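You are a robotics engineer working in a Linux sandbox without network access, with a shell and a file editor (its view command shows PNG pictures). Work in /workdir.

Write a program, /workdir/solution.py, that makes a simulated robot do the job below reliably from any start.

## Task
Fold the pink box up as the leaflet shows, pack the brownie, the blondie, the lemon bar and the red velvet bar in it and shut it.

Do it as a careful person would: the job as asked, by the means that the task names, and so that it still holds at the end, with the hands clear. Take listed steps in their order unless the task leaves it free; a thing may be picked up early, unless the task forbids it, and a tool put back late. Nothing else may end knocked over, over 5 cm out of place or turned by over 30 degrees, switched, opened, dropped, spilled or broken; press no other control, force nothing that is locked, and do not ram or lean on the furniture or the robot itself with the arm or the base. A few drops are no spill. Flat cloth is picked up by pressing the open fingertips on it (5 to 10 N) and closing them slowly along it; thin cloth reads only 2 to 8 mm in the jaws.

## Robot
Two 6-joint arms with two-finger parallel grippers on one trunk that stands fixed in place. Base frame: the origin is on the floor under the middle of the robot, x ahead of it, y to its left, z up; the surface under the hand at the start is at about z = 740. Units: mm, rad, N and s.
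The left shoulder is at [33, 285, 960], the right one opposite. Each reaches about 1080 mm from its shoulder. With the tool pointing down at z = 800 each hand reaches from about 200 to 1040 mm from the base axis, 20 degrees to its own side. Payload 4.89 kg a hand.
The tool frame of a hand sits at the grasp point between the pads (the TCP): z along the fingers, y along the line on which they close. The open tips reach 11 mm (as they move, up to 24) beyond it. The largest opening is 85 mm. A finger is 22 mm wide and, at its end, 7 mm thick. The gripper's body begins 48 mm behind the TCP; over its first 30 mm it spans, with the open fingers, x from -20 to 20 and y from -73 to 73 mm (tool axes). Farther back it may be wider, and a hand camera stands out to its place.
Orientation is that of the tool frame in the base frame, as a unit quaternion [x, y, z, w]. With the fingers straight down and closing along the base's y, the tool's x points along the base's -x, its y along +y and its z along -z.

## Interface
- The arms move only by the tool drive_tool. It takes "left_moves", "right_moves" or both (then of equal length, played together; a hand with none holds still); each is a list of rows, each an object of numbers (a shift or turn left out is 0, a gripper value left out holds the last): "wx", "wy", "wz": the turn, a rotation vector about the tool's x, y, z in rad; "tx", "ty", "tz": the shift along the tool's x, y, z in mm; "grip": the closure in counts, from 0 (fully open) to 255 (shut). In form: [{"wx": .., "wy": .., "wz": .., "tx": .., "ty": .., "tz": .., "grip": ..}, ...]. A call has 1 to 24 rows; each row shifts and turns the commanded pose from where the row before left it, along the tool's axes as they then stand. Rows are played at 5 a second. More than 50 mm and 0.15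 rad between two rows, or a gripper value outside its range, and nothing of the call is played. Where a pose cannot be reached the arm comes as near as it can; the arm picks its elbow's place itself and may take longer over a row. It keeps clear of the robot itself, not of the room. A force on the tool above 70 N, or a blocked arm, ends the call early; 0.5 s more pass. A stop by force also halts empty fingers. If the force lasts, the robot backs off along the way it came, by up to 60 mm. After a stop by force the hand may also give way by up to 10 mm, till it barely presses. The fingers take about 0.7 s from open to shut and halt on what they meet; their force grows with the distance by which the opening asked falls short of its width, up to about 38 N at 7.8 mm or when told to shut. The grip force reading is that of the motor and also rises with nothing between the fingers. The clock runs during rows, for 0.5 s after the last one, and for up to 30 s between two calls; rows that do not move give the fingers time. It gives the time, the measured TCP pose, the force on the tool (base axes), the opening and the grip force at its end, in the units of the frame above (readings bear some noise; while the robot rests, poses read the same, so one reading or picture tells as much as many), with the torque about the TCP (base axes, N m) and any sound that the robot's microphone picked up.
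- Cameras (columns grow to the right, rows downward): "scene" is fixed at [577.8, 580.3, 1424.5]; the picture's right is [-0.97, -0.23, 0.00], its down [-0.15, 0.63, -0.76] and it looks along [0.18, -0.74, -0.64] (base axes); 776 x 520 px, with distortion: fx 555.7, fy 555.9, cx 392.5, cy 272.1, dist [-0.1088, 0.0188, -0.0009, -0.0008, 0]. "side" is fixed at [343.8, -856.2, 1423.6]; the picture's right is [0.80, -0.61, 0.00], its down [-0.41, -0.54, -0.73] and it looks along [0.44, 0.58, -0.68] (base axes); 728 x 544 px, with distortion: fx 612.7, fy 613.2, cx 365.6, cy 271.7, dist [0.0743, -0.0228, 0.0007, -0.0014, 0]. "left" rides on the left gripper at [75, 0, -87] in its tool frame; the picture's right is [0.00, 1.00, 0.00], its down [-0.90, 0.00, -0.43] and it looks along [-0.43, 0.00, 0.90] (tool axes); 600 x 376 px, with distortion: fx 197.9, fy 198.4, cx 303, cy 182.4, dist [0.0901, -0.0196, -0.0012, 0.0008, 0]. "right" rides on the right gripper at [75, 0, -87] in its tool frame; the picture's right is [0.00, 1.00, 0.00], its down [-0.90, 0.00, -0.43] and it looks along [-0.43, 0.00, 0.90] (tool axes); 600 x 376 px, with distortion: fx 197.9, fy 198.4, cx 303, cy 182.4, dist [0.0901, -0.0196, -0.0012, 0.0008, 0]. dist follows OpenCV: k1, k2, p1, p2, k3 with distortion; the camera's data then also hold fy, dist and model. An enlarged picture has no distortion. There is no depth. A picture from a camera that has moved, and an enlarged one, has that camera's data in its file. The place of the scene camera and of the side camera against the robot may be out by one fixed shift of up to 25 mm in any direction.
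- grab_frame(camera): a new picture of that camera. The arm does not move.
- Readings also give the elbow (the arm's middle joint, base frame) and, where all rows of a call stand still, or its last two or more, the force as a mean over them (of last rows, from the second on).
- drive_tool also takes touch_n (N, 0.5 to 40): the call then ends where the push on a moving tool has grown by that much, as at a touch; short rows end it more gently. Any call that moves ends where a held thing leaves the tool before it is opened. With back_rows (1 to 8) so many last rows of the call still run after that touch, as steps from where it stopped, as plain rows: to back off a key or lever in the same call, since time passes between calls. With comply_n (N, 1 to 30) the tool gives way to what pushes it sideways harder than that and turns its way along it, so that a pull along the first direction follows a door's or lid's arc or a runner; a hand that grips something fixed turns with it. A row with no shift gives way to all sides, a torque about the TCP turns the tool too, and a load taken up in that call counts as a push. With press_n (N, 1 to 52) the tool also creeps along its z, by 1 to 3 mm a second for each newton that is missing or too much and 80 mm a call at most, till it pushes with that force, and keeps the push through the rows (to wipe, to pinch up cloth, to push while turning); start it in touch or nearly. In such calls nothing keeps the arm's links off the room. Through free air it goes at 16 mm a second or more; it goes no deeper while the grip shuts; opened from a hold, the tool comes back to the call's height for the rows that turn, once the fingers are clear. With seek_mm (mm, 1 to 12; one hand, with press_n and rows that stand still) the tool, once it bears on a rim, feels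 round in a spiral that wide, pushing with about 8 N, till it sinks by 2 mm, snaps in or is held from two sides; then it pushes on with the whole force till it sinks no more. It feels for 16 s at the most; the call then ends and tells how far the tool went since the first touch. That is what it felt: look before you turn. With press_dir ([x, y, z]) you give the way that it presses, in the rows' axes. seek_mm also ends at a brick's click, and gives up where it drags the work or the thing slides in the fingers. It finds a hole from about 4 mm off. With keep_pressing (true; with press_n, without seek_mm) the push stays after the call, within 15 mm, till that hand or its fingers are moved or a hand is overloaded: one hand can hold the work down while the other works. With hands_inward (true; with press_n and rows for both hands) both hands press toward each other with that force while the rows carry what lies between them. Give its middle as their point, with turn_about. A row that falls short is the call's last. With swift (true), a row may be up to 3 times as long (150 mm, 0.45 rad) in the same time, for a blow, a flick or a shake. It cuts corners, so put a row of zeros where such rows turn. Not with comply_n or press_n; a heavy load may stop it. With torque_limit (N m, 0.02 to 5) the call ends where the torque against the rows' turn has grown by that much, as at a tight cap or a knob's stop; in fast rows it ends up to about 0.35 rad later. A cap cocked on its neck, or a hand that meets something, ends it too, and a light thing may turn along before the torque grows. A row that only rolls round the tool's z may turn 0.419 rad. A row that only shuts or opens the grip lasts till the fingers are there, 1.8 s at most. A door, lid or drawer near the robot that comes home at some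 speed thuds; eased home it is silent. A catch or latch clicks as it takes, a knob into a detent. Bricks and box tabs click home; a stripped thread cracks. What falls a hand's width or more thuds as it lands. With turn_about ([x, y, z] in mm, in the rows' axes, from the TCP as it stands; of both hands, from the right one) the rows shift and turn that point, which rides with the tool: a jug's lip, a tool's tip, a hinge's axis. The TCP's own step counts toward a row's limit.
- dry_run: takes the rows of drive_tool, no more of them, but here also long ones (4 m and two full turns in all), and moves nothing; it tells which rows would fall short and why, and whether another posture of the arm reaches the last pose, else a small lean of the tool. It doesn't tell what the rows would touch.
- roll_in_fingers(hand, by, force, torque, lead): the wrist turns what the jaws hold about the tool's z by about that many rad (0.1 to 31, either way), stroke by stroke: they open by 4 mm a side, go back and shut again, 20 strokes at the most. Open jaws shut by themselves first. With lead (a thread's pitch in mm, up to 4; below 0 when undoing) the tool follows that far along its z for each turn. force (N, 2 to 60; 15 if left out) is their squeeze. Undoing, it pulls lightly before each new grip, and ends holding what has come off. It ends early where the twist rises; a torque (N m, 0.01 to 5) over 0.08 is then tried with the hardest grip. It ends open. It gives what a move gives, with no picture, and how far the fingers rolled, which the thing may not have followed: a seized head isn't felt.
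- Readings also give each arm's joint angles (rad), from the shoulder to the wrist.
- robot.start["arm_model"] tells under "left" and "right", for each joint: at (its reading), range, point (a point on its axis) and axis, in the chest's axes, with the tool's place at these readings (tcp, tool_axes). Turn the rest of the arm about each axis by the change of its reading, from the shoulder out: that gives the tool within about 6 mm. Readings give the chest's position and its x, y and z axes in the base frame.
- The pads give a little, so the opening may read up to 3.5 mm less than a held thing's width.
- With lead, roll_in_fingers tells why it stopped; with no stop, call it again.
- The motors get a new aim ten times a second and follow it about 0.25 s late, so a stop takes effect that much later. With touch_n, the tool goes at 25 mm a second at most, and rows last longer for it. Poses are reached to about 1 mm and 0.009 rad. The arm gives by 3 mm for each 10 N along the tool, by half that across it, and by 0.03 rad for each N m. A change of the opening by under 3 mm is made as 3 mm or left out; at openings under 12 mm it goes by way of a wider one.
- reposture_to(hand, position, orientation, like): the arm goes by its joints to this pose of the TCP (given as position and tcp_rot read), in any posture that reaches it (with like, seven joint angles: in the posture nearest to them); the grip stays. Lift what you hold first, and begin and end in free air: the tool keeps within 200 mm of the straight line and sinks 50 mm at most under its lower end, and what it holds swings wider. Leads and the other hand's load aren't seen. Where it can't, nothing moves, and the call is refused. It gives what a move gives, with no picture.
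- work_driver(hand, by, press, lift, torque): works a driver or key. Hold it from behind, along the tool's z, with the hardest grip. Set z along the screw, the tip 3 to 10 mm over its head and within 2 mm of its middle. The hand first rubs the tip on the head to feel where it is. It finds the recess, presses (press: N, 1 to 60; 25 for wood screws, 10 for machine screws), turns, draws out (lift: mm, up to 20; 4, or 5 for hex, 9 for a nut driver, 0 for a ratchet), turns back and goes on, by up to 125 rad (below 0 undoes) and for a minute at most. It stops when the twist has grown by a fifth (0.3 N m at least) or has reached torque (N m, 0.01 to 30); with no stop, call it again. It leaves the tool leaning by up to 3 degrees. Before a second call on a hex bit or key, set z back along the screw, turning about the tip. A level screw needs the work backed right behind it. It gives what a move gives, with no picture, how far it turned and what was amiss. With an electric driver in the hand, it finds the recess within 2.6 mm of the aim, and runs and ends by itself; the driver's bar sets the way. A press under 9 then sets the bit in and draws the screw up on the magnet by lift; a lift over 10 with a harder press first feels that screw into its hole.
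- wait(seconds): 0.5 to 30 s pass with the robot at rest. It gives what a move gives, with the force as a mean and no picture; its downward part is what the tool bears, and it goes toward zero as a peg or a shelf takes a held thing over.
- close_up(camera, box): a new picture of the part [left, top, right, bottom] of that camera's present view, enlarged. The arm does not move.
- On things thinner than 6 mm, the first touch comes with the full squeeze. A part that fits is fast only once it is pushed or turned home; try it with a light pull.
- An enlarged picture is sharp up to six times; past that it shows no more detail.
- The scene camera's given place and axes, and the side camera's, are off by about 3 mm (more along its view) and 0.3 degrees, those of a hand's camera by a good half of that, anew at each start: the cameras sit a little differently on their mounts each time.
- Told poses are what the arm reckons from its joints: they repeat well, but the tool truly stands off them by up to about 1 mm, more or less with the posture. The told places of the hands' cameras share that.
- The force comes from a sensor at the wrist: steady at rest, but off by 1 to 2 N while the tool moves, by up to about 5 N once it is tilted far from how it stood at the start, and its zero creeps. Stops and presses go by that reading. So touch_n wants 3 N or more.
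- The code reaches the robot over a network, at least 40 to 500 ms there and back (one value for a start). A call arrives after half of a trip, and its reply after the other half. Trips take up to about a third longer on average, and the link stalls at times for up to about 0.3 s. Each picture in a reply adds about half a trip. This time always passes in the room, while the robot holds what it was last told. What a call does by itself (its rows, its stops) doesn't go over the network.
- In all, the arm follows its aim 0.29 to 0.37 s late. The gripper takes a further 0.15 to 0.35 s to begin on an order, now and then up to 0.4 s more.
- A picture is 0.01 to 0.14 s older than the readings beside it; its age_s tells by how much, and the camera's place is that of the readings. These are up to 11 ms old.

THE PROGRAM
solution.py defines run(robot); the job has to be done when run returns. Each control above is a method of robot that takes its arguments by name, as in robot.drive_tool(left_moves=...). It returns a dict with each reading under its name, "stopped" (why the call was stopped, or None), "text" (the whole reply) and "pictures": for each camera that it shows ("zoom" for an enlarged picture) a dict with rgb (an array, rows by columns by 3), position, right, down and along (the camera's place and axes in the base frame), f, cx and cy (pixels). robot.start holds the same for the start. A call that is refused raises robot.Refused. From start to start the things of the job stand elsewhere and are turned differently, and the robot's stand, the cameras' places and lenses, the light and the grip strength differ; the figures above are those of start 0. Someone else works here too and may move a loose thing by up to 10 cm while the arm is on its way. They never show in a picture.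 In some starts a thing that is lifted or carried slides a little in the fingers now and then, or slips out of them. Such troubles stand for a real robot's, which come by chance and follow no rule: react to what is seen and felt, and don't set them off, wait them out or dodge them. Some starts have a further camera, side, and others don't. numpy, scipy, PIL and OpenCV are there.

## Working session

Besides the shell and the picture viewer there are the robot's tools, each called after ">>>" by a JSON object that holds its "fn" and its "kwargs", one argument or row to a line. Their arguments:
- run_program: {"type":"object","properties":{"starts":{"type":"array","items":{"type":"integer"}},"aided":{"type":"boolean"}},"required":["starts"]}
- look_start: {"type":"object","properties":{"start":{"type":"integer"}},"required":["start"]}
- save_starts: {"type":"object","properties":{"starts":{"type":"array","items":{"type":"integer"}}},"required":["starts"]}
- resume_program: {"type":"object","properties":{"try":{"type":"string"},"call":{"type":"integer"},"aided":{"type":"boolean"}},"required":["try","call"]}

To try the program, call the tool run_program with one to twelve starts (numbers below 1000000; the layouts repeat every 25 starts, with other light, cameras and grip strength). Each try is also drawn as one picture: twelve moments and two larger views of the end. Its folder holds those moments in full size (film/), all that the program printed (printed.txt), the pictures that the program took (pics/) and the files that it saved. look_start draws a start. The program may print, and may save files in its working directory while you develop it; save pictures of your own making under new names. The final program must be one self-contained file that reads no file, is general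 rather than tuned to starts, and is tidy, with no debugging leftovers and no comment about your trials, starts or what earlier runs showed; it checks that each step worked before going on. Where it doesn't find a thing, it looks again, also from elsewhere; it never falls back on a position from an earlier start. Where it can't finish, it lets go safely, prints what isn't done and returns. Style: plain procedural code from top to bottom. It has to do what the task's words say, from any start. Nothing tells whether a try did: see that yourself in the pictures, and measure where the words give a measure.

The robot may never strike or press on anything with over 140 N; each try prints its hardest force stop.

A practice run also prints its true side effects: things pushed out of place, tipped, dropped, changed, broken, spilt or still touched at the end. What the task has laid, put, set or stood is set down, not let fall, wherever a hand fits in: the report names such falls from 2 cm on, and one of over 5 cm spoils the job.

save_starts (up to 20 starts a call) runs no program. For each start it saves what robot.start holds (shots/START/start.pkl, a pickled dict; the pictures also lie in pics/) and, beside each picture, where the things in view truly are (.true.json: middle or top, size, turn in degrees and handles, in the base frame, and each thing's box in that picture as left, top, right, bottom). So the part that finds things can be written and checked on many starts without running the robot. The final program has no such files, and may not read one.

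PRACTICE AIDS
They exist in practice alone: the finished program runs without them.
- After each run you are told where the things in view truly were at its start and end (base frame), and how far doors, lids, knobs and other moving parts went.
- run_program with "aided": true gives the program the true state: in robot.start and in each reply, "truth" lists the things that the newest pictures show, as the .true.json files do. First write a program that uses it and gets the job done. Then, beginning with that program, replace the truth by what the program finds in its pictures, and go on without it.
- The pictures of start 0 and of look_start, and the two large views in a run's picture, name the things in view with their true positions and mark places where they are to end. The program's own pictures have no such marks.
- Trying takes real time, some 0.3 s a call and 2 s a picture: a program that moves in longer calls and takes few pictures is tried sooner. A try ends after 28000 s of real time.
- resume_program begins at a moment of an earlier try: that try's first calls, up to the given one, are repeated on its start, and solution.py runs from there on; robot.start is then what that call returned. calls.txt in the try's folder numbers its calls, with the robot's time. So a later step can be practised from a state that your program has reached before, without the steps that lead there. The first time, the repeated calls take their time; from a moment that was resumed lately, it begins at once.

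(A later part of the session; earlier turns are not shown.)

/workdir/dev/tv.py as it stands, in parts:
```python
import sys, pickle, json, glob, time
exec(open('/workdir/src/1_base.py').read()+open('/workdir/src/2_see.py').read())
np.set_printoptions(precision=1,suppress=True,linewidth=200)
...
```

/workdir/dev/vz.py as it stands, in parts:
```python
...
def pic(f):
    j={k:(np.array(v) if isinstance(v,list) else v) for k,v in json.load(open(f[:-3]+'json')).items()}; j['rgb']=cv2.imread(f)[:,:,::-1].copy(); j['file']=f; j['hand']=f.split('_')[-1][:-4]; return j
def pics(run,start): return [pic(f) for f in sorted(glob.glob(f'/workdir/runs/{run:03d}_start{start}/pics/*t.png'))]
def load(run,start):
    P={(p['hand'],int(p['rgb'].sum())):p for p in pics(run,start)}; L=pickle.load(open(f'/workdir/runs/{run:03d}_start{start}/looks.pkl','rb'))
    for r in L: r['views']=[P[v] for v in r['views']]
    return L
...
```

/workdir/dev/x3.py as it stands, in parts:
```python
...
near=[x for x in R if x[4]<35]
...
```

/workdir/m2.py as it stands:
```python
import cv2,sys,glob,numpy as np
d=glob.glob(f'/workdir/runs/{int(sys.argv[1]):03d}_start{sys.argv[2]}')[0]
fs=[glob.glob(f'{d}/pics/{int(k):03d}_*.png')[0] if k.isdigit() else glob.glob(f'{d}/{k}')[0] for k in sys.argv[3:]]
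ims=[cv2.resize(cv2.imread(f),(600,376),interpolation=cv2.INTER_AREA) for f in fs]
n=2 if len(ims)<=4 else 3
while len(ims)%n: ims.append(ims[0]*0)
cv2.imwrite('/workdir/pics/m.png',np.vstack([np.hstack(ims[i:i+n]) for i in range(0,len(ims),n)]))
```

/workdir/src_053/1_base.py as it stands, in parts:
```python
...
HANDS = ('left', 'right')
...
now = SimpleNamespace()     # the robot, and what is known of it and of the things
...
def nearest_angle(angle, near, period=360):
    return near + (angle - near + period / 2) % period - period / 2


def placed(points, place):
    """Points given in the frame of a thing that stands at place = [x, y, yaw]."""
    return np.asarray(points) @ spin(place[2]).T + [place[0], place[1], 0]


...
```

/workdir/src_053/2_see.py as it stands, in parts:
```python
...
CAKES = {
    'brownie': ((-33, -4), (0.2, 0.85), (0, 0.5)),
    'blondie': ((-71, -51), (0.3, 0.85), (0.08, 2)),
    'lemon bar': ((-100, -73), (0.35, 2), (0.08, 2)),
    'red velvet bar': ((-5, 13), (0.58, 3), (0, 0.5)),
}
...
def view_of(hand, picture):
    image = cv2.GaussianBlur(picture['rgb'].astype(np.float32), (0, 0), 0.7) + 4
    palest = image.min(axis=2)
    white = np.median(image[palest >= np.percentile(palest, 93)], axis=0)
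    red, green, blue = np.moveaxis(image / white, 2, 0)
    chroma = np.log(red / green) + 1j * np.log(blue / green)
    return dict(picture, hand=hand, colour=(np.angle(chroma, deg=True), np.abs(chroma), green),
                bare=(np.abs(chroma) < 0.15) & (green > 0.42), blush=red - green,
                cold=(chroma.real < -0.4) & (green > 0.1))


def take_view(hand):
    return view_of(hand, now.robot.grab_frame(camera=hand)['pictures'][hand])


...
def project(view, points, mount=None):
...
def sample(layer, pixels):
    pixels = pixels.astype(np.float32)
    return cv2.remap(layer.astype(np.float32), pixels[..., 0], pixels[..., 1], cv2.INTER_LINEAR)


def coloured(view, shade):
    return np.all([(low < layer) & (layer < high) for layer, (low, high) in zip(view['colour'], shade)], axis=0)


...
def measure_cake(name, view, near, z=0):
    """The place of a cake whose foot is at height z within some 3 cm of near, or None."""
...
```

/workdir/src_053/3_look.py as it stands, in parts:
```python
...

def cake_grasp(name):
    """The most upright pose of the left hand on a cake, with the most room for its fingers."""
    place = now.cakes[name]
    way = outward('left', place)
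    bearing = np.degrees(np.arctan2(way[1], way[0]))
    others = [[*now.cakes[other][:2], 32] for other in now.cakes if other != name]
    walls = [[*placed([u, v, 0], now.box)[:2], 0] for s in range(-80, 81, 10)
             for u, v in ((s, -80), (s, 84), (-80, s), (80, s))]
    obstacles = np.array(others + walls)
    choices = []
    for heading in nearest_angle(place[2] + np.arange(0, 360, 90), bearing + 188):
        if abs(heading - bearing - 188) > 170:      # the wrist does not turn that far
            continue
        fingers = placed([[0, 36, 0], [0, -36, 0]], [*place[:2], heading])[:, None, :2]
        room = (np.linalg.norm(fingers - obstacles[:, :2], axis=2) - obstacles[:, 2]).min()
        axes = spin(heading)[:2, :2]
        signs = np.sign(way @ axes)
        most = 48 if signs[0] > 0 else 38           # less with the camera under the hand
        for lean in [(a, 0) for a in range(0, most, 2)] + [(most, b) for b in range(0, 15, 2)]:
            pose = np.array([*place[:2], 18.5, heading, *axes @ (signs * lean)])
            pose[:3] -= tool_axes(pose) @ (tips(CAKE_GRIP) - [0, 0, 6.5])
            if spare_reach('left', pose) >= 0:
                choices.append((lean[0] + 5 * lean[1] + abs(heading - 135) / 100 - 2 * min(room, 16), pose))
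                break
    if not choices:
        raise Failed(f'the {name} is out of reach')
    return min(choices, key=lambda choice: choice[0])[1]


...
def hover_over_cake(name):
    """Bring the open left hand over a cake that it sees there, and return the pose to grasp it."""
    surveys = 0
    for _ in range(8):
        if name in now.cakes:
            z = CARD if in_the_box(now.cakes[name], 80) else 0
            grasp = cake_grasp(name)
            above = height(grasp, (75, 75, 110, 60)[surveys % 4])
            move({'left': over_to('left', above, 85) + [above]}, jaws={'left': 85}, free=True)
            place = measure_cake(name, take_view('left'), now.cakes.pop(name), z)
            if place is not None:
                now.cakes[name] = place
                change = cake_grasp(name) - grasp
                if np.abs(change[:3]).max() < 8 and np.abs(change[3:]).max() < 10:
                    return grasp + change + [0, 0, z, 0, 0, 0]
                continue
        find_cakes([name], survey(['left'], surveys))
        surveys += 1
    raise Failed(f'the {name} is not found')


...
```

View /workdir/pics/m.png

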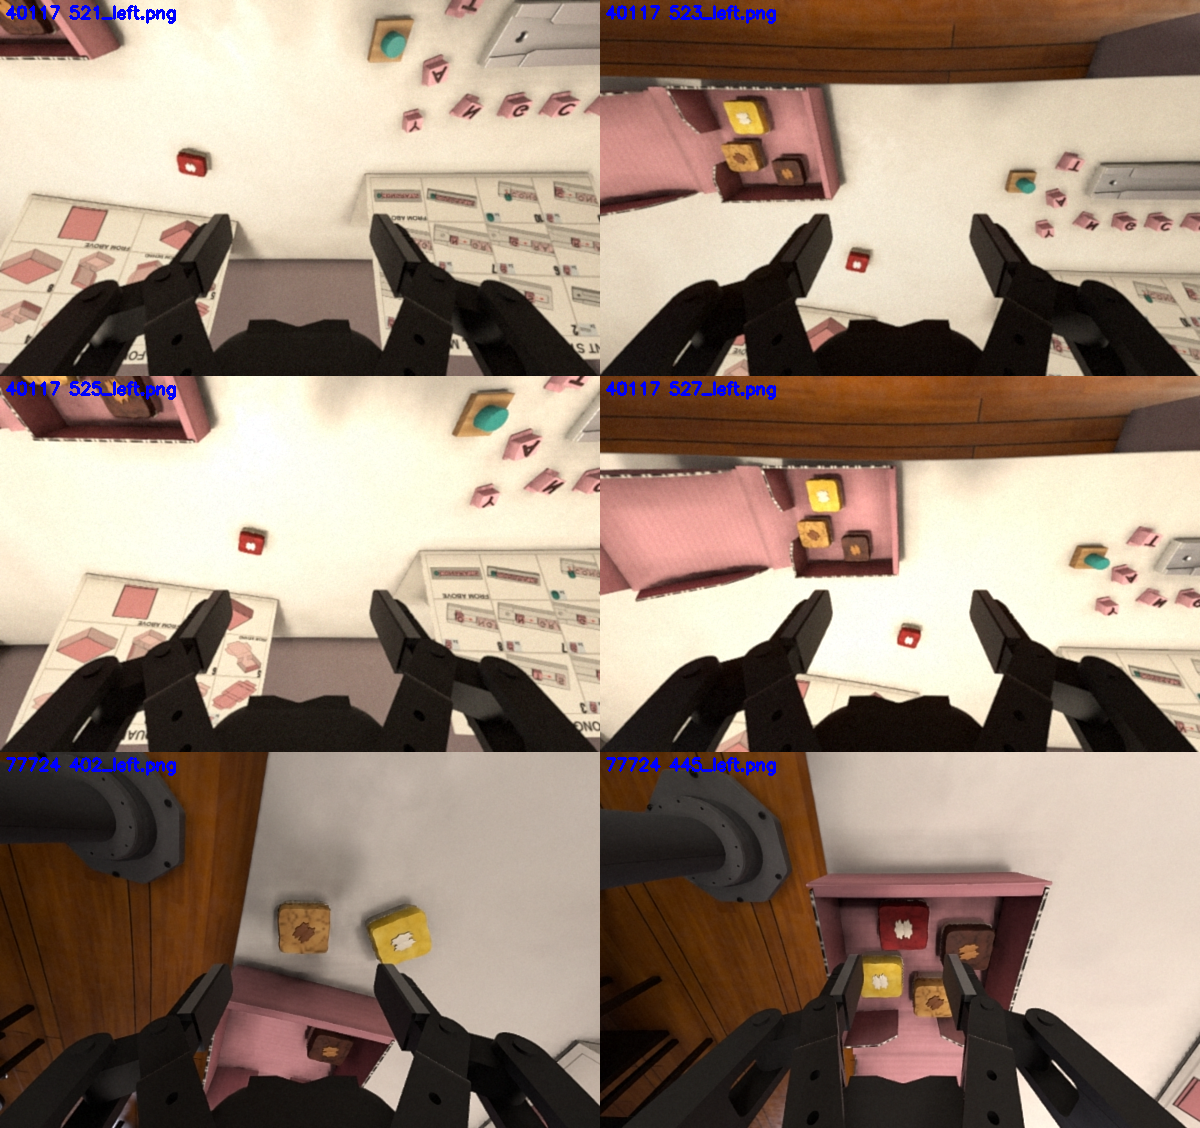

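```bash
cd /workdir; cat > dev/x4.py <<'EOF'
exec(open('/workdir/dev/vz.py').read())
now.mount={h:np.zeros(6) for h in HANDS}
P=[p for p in pics(55,40117) if p['hand']=='left']
for p in P[:2]+P[-68:-58]+P[-8:-2]:
    v=view_of('left',p)
    image = cv2.GaussianBlur(p['rgb'].astype(np.float32), (0, 0), 0.7) + 4
    palest = image.min(axis=2); white = np.median(image[palest >= np.percentile(palest, 93)], axis=0)
    pts=np.array([(a,b,25) for a in np.arange(-17,18,2) for b in np.arange(-17,18,2) if max(abs(a),abs(b))>13],float)
    px=project(v,placed(pts,[988,33,73]))
    if px[:,1].max()>320 or px[:,1].min()<0: continue
    a=np.stack([sample(c,px[None])[0] for c in v['colour']],1)
    print(p['file'][-12:],px.mean(0).round(),'white',white,'clip',(p['rgb'].max(2)>=254).mean().round(2),'hue',np.percentile(a[:,0],[10,50,90]),'sat',np.percentile(a[:,1],[10,50,90]),'br',np.percentile(a[:,2],[10,50,90]),'in',sample(coloured(v,CAKES['red velvet bar']),px[None]).mean().round(2))
EOF
python3 dev/x4.py; python3 m2.py 55 77724 301 303 305 336 339 341 343 345 347 356 358 360 >/dev/null; python3 - <<'EOF'
import cv2
im=cv2.imread('/workdir/pics/m.png'); print(im.shape); cv2.imwrite('/workdir/pics/m.png',cv2.resize(im,None,fx=1200/im.shape[1],fy=1200/im.shape[1],interpolation=cv2.INTER_AREA))
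EOF
```

```text
000_left.png [229. 284.] white [254.9 240.7 216.6] clip 0.02 hue [-6.6 -3.2  0.5] sat [0.4 0.9 1. ] br [0.2 0.3 0.5] in 0.61
002_left.png [258. 263.] white [244.2 231.9 209.8] clip 0.0 hue [-5.7 -3.2 -1.6] sat [0.6 1.  1. ] br [0.2 0.3 0.4] in 0.75
383_left.png [258. 263.] white [258.4 253.3 229.4] clip 0.14 hue [-4.4 -3.1 -0.9] sat [0.6 1.  1. ] br [0.2 0.3 0.4] in 0.83
385_left.png [250. 167.] white [258.4 258.4 246. ] clip 0.31 hue [-7.6 -6.1 -4.7] sat [0.7 1.  1.1] br [0.2 0.3 0.4] in 0.22
387_left.png [310. 263.] white [255.  242.6 220. ] clip 0.01 hue [-5.4 -3.8 -1.6] sat [0.6 1.  1. ] br [0.2 0.3 0.4] in 0.69
390_left.png [309. 167.] white [258.4 258.4 243.1] clip 0.31 hue [-7.  -5.1 -3.4] sat [0.8 1.  1.1] br [0.2 0.3 0.3] in 0.44
392_left.png [206. 264.] white [258.4 258.4 242.4] clip 0.23 hue [-49.4 -42.3 -33. ] sat [0.2 0.2 0.2] br [0.2 0.2 0.2] in 0.0
394_left.png [190. 166.] white [258.5 258.5 245.2] clip 0.28 hue [-8.5 -6.2 -4.7] sat [0.7 1.  1. ] br [0.2 0.3 0.4] in 0.16
396_left.png [257. 263.] white [250.5 237.9 215.4] clip 0.0 hue [-5.4 -3.5 -1.6] sat [0.6 1.  1. ] br [0.2 0.3 0.4] in 0.73
398_left.png [252. 167.] white [258.4 258.4 244.4] clip 0.3 hue [-7.4 -5.8 -4.2] sat [0.8 1.  1.1] br [0.2 0.3 0.3] in 0.32
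400_left.png [308. 263.] white [247.3 235.3 213.2] clip 0.0 hue [-6.2 -3.7 -1.8] sat [0.6 0.9 1.1] br [0.2 0.3 0.4] in 0.67
402_left.png [309. 167.] white [258.4 258.4 242.7] clip 0.31 hue [-6.7 -5.3 -3.7] sat [0.8 1.  1.1] br [0.2 0.3 0.3] in 0.42
517_left.png [309. 167.] white [258.4 258.4 253.4] clip 0.38 hue [-9.9 -7.4 -5.6] sat [0.8 1.  1.1] br [0.2 0.3 0.3] in 0.03
519_left.png [205. 264.] white [258.5 251.1 227.8] clip 0.11 hue [-47.6 -38.2 -30.2] sat [0.1 0.2 0.2] br [0.1 0.2 0.2] in 0.0
521_left.png [191. 165.] white [258.5 256.3 234.1] clip 0.18 hue [-5.2 -3.7 -2.3] sat [0.7 1.  1. ] br [0.2 0.3 0.4] in 0.79
523_left.png [257. 263.] white [247.  234.6 212.4] clip 0.0 hue [-4.9 -3.3 -1.8] sat [0.6 1.  1. ] br [0.2 0.3 0.4] in 0.83
525_left.png [251. 168.] white [258.4 258.4 247.9] clip 0.33 hue [-8.4 -6.3 -5.3] sat [0.7 1.  1. ] br [0.2 0.3 0.4] in 0.07
527_left.png [309. 263.] white [258.4 258.4 245.7] clip 0.26 hue [-8.8 -6.3 -4. ] sat [0.7 1.  1.1] br [0.2 0.3 0.4] in 0.3
(1504, 1800, 3)
```

View /workdir/pics/m.png

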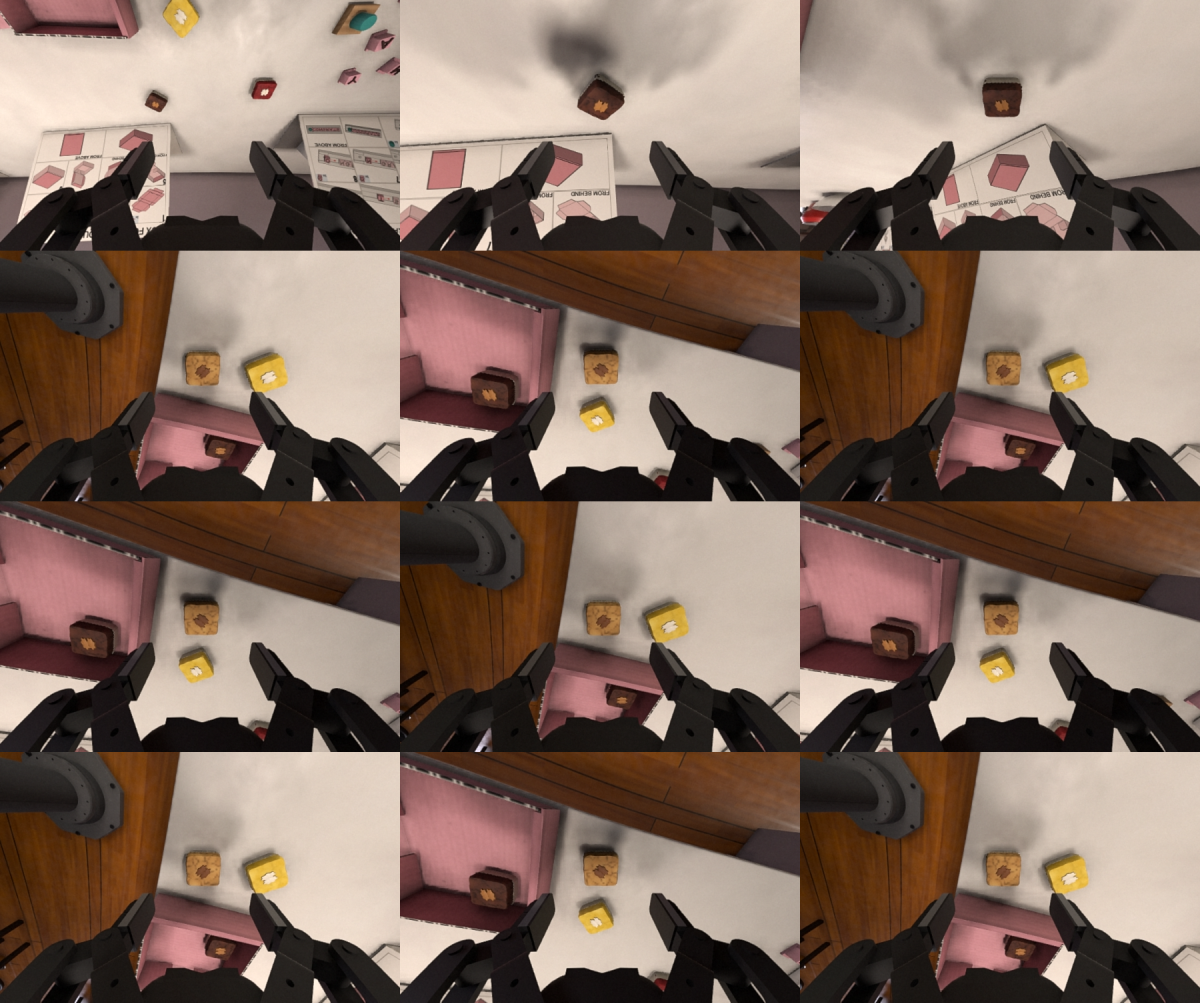

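```bash
cd /workdir; ls shots | wc -l; python3 - <<'EOF'
p='/workdir/src/3_look.py'; s=open(p).read()
def rep(old,new):
    global s
    assert old in s, old; s=s.replace(old,new)
rep('''def cake_grasp(name):
    """The most upright pose of the left hand on a cake, with the most room for its fingers."""
''','''def cake_grasp(name, like=None):
    """The most upright pose of the left hand on a cake with the most room, or the one headed like another."""
''')
rep('''    choices = []
    for heading in nearest_angle(place[2] + np.arange(0, 360, 90), bearing + 188):
        if abs(heading - bearing - 188) > 170:      # the wrist does not turn that far
            continue
''','''    headings = nearest_angle(place[2] + np.arange(0, 360, 90), bearing + 188)
    headings = headings[np.abs(headings - bearing - 188) < 166]     # as far as the wrist turns
    choices = []
    for heading in headings if like is None else [nearest_angle(place[2], like[3], 90)]:
''')
rep('''            place = measure_cake(name, take_view('left'), now.cakes.pop(name), z)
            if place is not None:
                now.cakes[name] = place
                change = cake_grasp(name) - grasp
                if np.abs(change[:3]).max() < 8 and np.abs(change[3:]).max() < 10:
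                    return grasp + change + [0, 0, z, 0, 0, 0]
                continue
''','''            near = now.cakes.pop(name)
            place = measure_cake(name, take_view('left'), near, z)
            if place is not None:
                now.cakes[name] = place
                if np.hypot(*(place - near)[:2]) < 8 and abs(nearest_angle(place[2] - near[2], 0, 90)) < 8:
                    return cake_grasp(name, grasp) + [0, 0, z, 0, 0, 0]
                continue
''')
open(p,'w').write(s)
p='/workdir/src/2_see.py'; s=open(p).read()
rep('''    palest = image.min(axis=2)
''','''    blown_out = image.max(axis=2) > 254
    palest = image.min(axis=2) * ~blown_out
''')
rep('''bare=(np.abs(chroma) < 0.15) & (green > 0.42), blush=red - green,''','''bare=(np.abs(chroma) < 0.15 + 0.1 * blown_out) & (green > 0.42), blush=red - green,''')
rep("((-5, 13), (0.58, 3), (0, 0.5))","((-11, 13), (0.6, 3), (0, 0.5))")
open(p,'w').write(s)
EOF
sed -i 's/^    palest = image.min(axis=2); white/    palest = image.min(axis=2)*(image.max(axis=2)<=254); white/' dev/x4.py; python3 dev/x4.py | sed -n '4,8p;13,18p'
```

```text
22
385_left.png [250. 167.] white [248.3 229.4 200.9] clip 0.31 hue [-2.7 -1.   0.4] sat [0.6 0.9 1. ] br [0.3 0.3 0.4] in 0.92
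387_left.png [310. 263.] white [251.4 237.2 213.3] clip 0.01 hue [-4.9 -3.3 -1. ] sat [0.6 0.9 1. ] br [0.2 0.3 0.4] in 0.9
390_left.png [309. 167.] white [247.1 228.5 200.1] clip 0.31 hue [-2.9 -1.1  0.8] sat [0.7 0.9 1. ] br [0.3 0.3 0.4] in 0.95
392_left.png [206. 264.] white [250.  231.4 203.3] clip 0.23 hue [-59.8 -44.7 -25.8] sat [0.1 0.1 0.1] br [0.2 0.2 0.3] in 0.0
394_left.png [190. 166.] white [249.3 230.5 202.2] clip 0.28 hue [-3.4 -1.5  0.1] sat [0.6 0.9 1. ] br [0.3 0.3 0.4] in 0.9
517_left.png [309. 167.] white [247.2 227.7 199.1] clip 0.38 hue [-2.5 -0.7  1. ] sat [0.7 0.9 1. ] br [0.3 0.3 0.4] in 0.93
519_left.png [205. 264.] white [250.2 233.4 206.3] clip 0.11 hue [-53.1 -40.7 -29. ] sat [0.1 0.1 0.1] br [0.2 0.2 0.2] in 0.0
521_left.png [191. 165.] white [250.2 233.2 206.9] clip 0.18 hue [-3.5 -2.1 -0.5] sat [0.6 0.9 1. ] br [0.3 0.3 0.4] in 0.91
523_left.png [257. 263.] white [247.  234.6 212.4] clip 0.0 hue [-4.9 -3.3 -1.8] sat [0.6 1.  1. ] br [0.2 0.3 0.4] in 0.92
525_left.png [251. 168.] white [248.1 229.1 200.2] clip 0.33 hue [-2.2 -0.8  0.5] sat [0.6 0.9 1. ] br [0.3 0.3 0.4] in 0.92
527_left.png [309. 263.] white [241.7 220.3 193.3] clip 0.26 hue [-3.2 -1.4  0.6] sat [0.6 0.9 1. ] br [0.3 0.3 0.5] in 0.87
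```

>>> {"fn": "save_starts", "kwargs": {
  "starts": [31001,62102,93203,124304,155405,186506,217607,248708,279809,310910,342011,373112,404213,435314,466415,497516,528617,559718,590819,621920]
}}

```text
shots/31001: start.pkl, pics/000_scene.true.json, pics/000_right.true.json, pics/000_left.true.json, pics/000_side.true.json
shots/62102: start.pkl, pics/000_scene.true.json, pics/000_right.true.json, pics/000_left.true.json, pics/000_side.true.json
shots/93203: start.pkl, pics/000_scene.true.json, pics/000_right.true.json, pics/000_left.true.json, pics/000_side.true.json
shots/124304: start.pkl, pics/000_scene.true.json, pics/000_right.true.json, pics/000_left.true.json, pics/000_side.true.json
shots/155405: start.pkl, pics/000_scene.true.json, pics/000_right.true.json, pics/000_left.true.json, pics/000_side.true.json
shots/186506: start.pkl, pics/000_scene.true.json, pics/000_right.true.json, pics/000_left.true.json, pics/000_side.true.json
shots/217607: start.pkl, pics/000_scene.true.json, pics/000_right.true.json, pics/000_left.true.json, pics/000_side.true.json
shots/248708: start.pkl, pics/000_scene.true.json, pics/000_right.true.json, pics/000_left.true.json, pics/000_side.true.json
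shots/279809: start.pkl, pics/000_scene.true.json, pics/000_right.true.json, pics/000_left.true.json, pics/000_side.true.json
shots/310910: start.pkl, pics/000_scene.true.json, pics/000_right.true.json, pics/000_left.true.json, pics/000_side.true.json
shots/342011: start.pkl, pics/000_scene.true.json, pics/000_right.true.json, pics/000_left.true.json, pics/000_side.true.json
shots/373112: start.pkl, pics/000_scene.true.json, pics/000_right.true.json, pics/000_left.true.json, pics/000_side.true.json
shots/404213: start.pkl, pics/000_scene.true.json, pics/000_right.true.json, pics/000_left.true.json, pics/000_side.true.json
shots/435314: start.pkl, pics/000_scene.true.json, pics/000_right.true.json, pics/000_left.true.json, pics/000_side.true.json
shots/466415: start.pkl, pics/000_scene.true.json, pics/000_right.true.json, pics/000_left.true.json, pics/000_side.true.json
shots/497516: start.pkl, pics/000_scene.true.json, pics/000_right.true.json, pics/000_left.true.json, pics/000_side.true.json
shots/528617: start.pkl, pics/000_scene.true.json, pics/000_right.true.json, pics/000_left.true.json, pics/000_side.true.json
shots/559718: start.pkl, pics/000_scene.true.json, pics/000_right.true.json, pics/000_left.true.json, pics/000_side.true.json
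shots/590819: start.pkl, pics/000_scene.true.json, pics/000_right.true.json, pics/000_left.true.json, pics/000_side.true.json
shots/621920: start.pkl, pics/000_scene.true.json, pics/000_right.true.json, pics/000_left.true.json, pics/000_side.true.json
```

```bash
cd /workdir; cat > dev/x5.py <<'EOF'
exec(open('/workdir/dev/vz.py').read())
now.mount={h:np.zeros(6) for h in HANDS}
rows={n:[] for n in CAKES}
def add(tag,v,name,c,yaw):
    pts=np.array([(a,b,25) for a in np.arange(-17,18,2) for b in np.arange(-17,18,2) if max(abs(a),abs(b))>13],float)
    px=project(v,placed(pts,[*c[:2],yaw]))
    if px[:,1].min()<5 or px[:,0].min()<5 or px[:,0].max()>595 or px[:,1].max()>(310 if np.abs(px[:,0]-300).max()<55 else 208): return
    a=np.stack([sample(k,px[None])[0] for k in v['colour']],1)
    rows[name].append((tag,*np.median(a,axis=0),sample(coloured(v,CAKES[name]),px[None]).mean(),max(sample(coloured(v,CAKES[o]),px[None]).mean() for o in CAKES if o!=name)))
for f in glob.glob('/workdir/shots/*/pics/000_left.png')+glob.glob('/workdir/shots/*/pics/000_right.png'):
    p=pic(f); v=view_of(p['hand'],p); T=json.load(open(f[:-3]+'true.json')); T=T if isinstance(T,list) else next(x for x in T.values() if isinstance(x,list))
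    for t in T:
        if t['name'] in CAKES: add(f.split('/')[3]+p['hand'][0],v,t['name'],t.get('centre') or t.get('middle'),t.get('yaw',t.get('turn',0)))
for name,R in rows.items():
    a=np.array([r[1:] for r in R]); print(name,len(R),CAKES[name])
    for i,k in enumerate(('hue','sat','bri','own','other')): print('   ',k,np.percentile(a[:,i],[0,5,50,95,100]).round(2).tolist())
    print('    worst',[(r[0],round(float(r[4]),2)) for r in sorted(R,key=lambda r:r[4])[:3]])
EOF
python3 dev/x5.py; (python3 dev/u3.py 53 > /tmp/u3a.txt 2>&1 &); python3 dev/u3.py 52 > /tmp/u3b.txt 2>&1; sleep 20; cut -c1-170 /tmp/u3a.txt | tail -14; cut -c1-170 /tmp/u3b.txt | tail -14
```

```text
brownie 30 ((-33, -4), (0.2, 0.85), (0, 0.5))
    hue [-22.55, -21.7, -17.92, -14.59, -14.01]
    sat [0.16, 0.23, 0.37, 0.44, 0.47]
    bri [0.22, 0.24, 0.26, 0.38, 0.39]
    own [0.47, 0.51, 0.91, 1.0, 1.0]
    other [0.0, 0.0, 0.0, 0.0, 0.0]
    worst [('3r', 0.47), ('279809l', 0.5), ('404213r', 0.51)]
blondie 22 ((-71, -51), (0.3, 0.85), (0.08, 2))
    hue [-63.96, -63.68, -62.14, -60.72, -57.94]
    sat [0.21, 0.36, 0.53, 0.57, 0.59]
    bri [0.57, 0.58, 0.63, 0.73, 0.78]
    own [0.47, 0.64, 0.99, 1.0, 1.0]
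    other [0.0, 0.0, 0.0, 0.0, 0.0]
    worst [('14r', 0.47), ('3r', 0.64), ('11r', 0.71)]
lemon bar 35 ((-100, -73), (0.35, 2), (0.08, 2))
    hue [-90.93, -85.72, -81.09, -80.34, -78.47]
    sat [0.11, 0.52, 0.78, 0.83, 0.87]
    bri [0.78, 0.81, 0.88, 1.02, 1.05]
    own [0.36, 0.72, 1.0, 1.0, 1.0]
    other [0.0, 0.0, 0.0, 0.0, 0.0]
    worst [('14r', 0.36), ('56r', 0.53), ('3r', 0.79)]
red velvet bar 35 ((-11, 13), (0.6, 3), (0, 0.5))
    hue [-0.33, -0.1, 1.91, 3.25, 3.59]
    sat [0.51, 0.77, 0.86, 0.96, 0.98]
    bri [0.19, 0.21, 0.23, 0.28, 0.37]
    own [0.51, 0.64, 0.94, 1.0, 1.0]
    other [0.0, 0.0, 0.0, 0.04, 0.05]
    worst [('181r', 0.51), ('3l', 0.63), ('156r', 0.65)]
(53, 1507) <13> 1  e[-4.7 -1.7  0.6] 
(53, 1507) <347> 2  e[-1.3 -0.2 -0.5] lid:111/94 back wall:87/88
(53, 408) <6> 4  e[ 0.3 -3.  -0.8] 
(53, 408) <13> 1  e[-2.3 -3.6 -0.4] 
(53, 408) <424> 2  e[0.2 0.4 0.2] lid:111/92 back wall:87/88
(53, 1613) <6> 4  e[-3.7 -1.2 -0.2] 
(53, 1613) <13> 1  e[-3.5 -1.9 -0.2] 
(53, 1414) <49> 1  e[-2.2 -2.7  0. ] 
(53, 1414) <414> 2  e[-1.1 -0.6 -0.1] lid:111/91 back wall:89/90
(53, 1906) <376> 2  e[-0.7 -0.3 -0.3] lid:111/93 back wall:85/88
(53, 1330) <47> 1  e[-2.7 -1.8 -0.1] 
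(53, 1330) <385> 2  e[-1.5 -0.2  0.5] lid:111/93 back wall:87/88
12 bad of 181
(52, 1004) <6> 4  e[-2.7 -2.5  0.1] 
(52, 1004) <76> 1  e[-3.2 -2.8  0.1] 
(52, 510) <346> 2  e[ 2.1  0.4 -0.3] lid:107/93 back wall:86/88
(52, 713) <6> 4  e[-3.   0.  -0.4] 
(52, 713) <13> 1  e[-2.9  0.5 -0.4] 
(52, 903) <354> 2  e[-1.6  0.1 -0.3] lid:111/94 back wall:87/88
(52, 202) <32> 1  e[-1.5 -3.3 -0.4] 
(52, 408) <6> 4  e[ 0.3 -3.  -0.8] 
(52, 408) <13> 1  e[-2.2 -3.5 -0.4] 
(52, 800) <6> 4  e[-2.9  1.  -0.1] 
(52, 800) <341> 2  e[-1.  -0.7  0.5] lid:111/94 back wall:88/88
(52, 101) <48> 1  e[3.3 1.  0. ] 
12 bad of 185
```

```bash
cd /workdir && ls && wc -l src/*.py solution.py && diff <(cat src/1_base.py src/2_see.py src/3_look.py src/4_fold.py) final_053.py | head -150
```

```text
b.py
b.sh
dev
fake.py
final_047.py
final_053.py
geo.py
lay.py
lay2.py
m2.py
mont.py
ortho.py
pics
runs
shots
show.py
solution.py
src
src_033
src_035
src_041
src_046
src_047
src_052
src_053
start0
t1.py
   214 src/1_base.py
   315 src/2_see.py
   202 src/3_look.py
   428 src/4_fold.py
  1158 solution.py
  2317 total
270c270
<     'red velvet bar': ((-11, 13), (0.6, 3), (0, 0.5)),
---
>     'red velvet bar': ((-5, 13), (0.58, 3), (0, 0.5)),
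279,280c279
<     blown_out = image.max(axis=2) > 254
<     palest = image.min(axis=2) * ~blown_out
---
>     palest = image.min(axis=2)
285c284
<                 bare=(np.abs(chroma) < 0.15 + 0.1 * blown_out) & (green > 0.42), blush=red - green,
---
>                 bare=(np.abs(chroma) < 0.15) & (green > 0.42), blush=red - green,
573,574c572,573
< def cake_grasp(name, like=None):
<     """The most upright pose of the left hand on a cake with the most room, or the one headed like another."""
---
> def cake_grasp(name):
>     """The most upright pose of the left hand on a cake, with the most room for its fingers."""
582,583d580
<     headings = nearest_angle(place[2] + np.arange(0, 360, 90), bearing + 188)
<     headings = headings[np.abs(headings - bearing - 188) < 166]     # as far as the wrist turns
585c582,584
<     for heading in headings if like is None else [nearest_angle(place[2], like[3], 90)]:
---
>     for heading in nearest_angle(place[2] + np.arange(0, 360, 90), bearing + 188):
>         if abs(heading - bearing - 188) > 170:      # the wrist does not turn that far
>             continue
618,619c617
<             near = now.cakes.pop(name)
<             place = measure_cake(name, take_view('left'), near, z)
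---
>             place = measure_cake(name, take_view('left'), now.cakes.pop(name), z)
622,623c620,622
<                 if np.hypot(*(place - near)[:2]) < 8 and abs(nearest_angle(place[2] - near[2], 0, 90)) < 8:
<                     return cake_grasp(name, grasp) + [0, 0, z, 0, 0, 0]
---
>                 change = cake_grasp(name) - grasp
>                 if np.abs(change[:3]).max() < 8 and np.abs(change[3:]).max() < 10:
>                     return grasp + change + [0, 0, z, 0, 0, 0]
```

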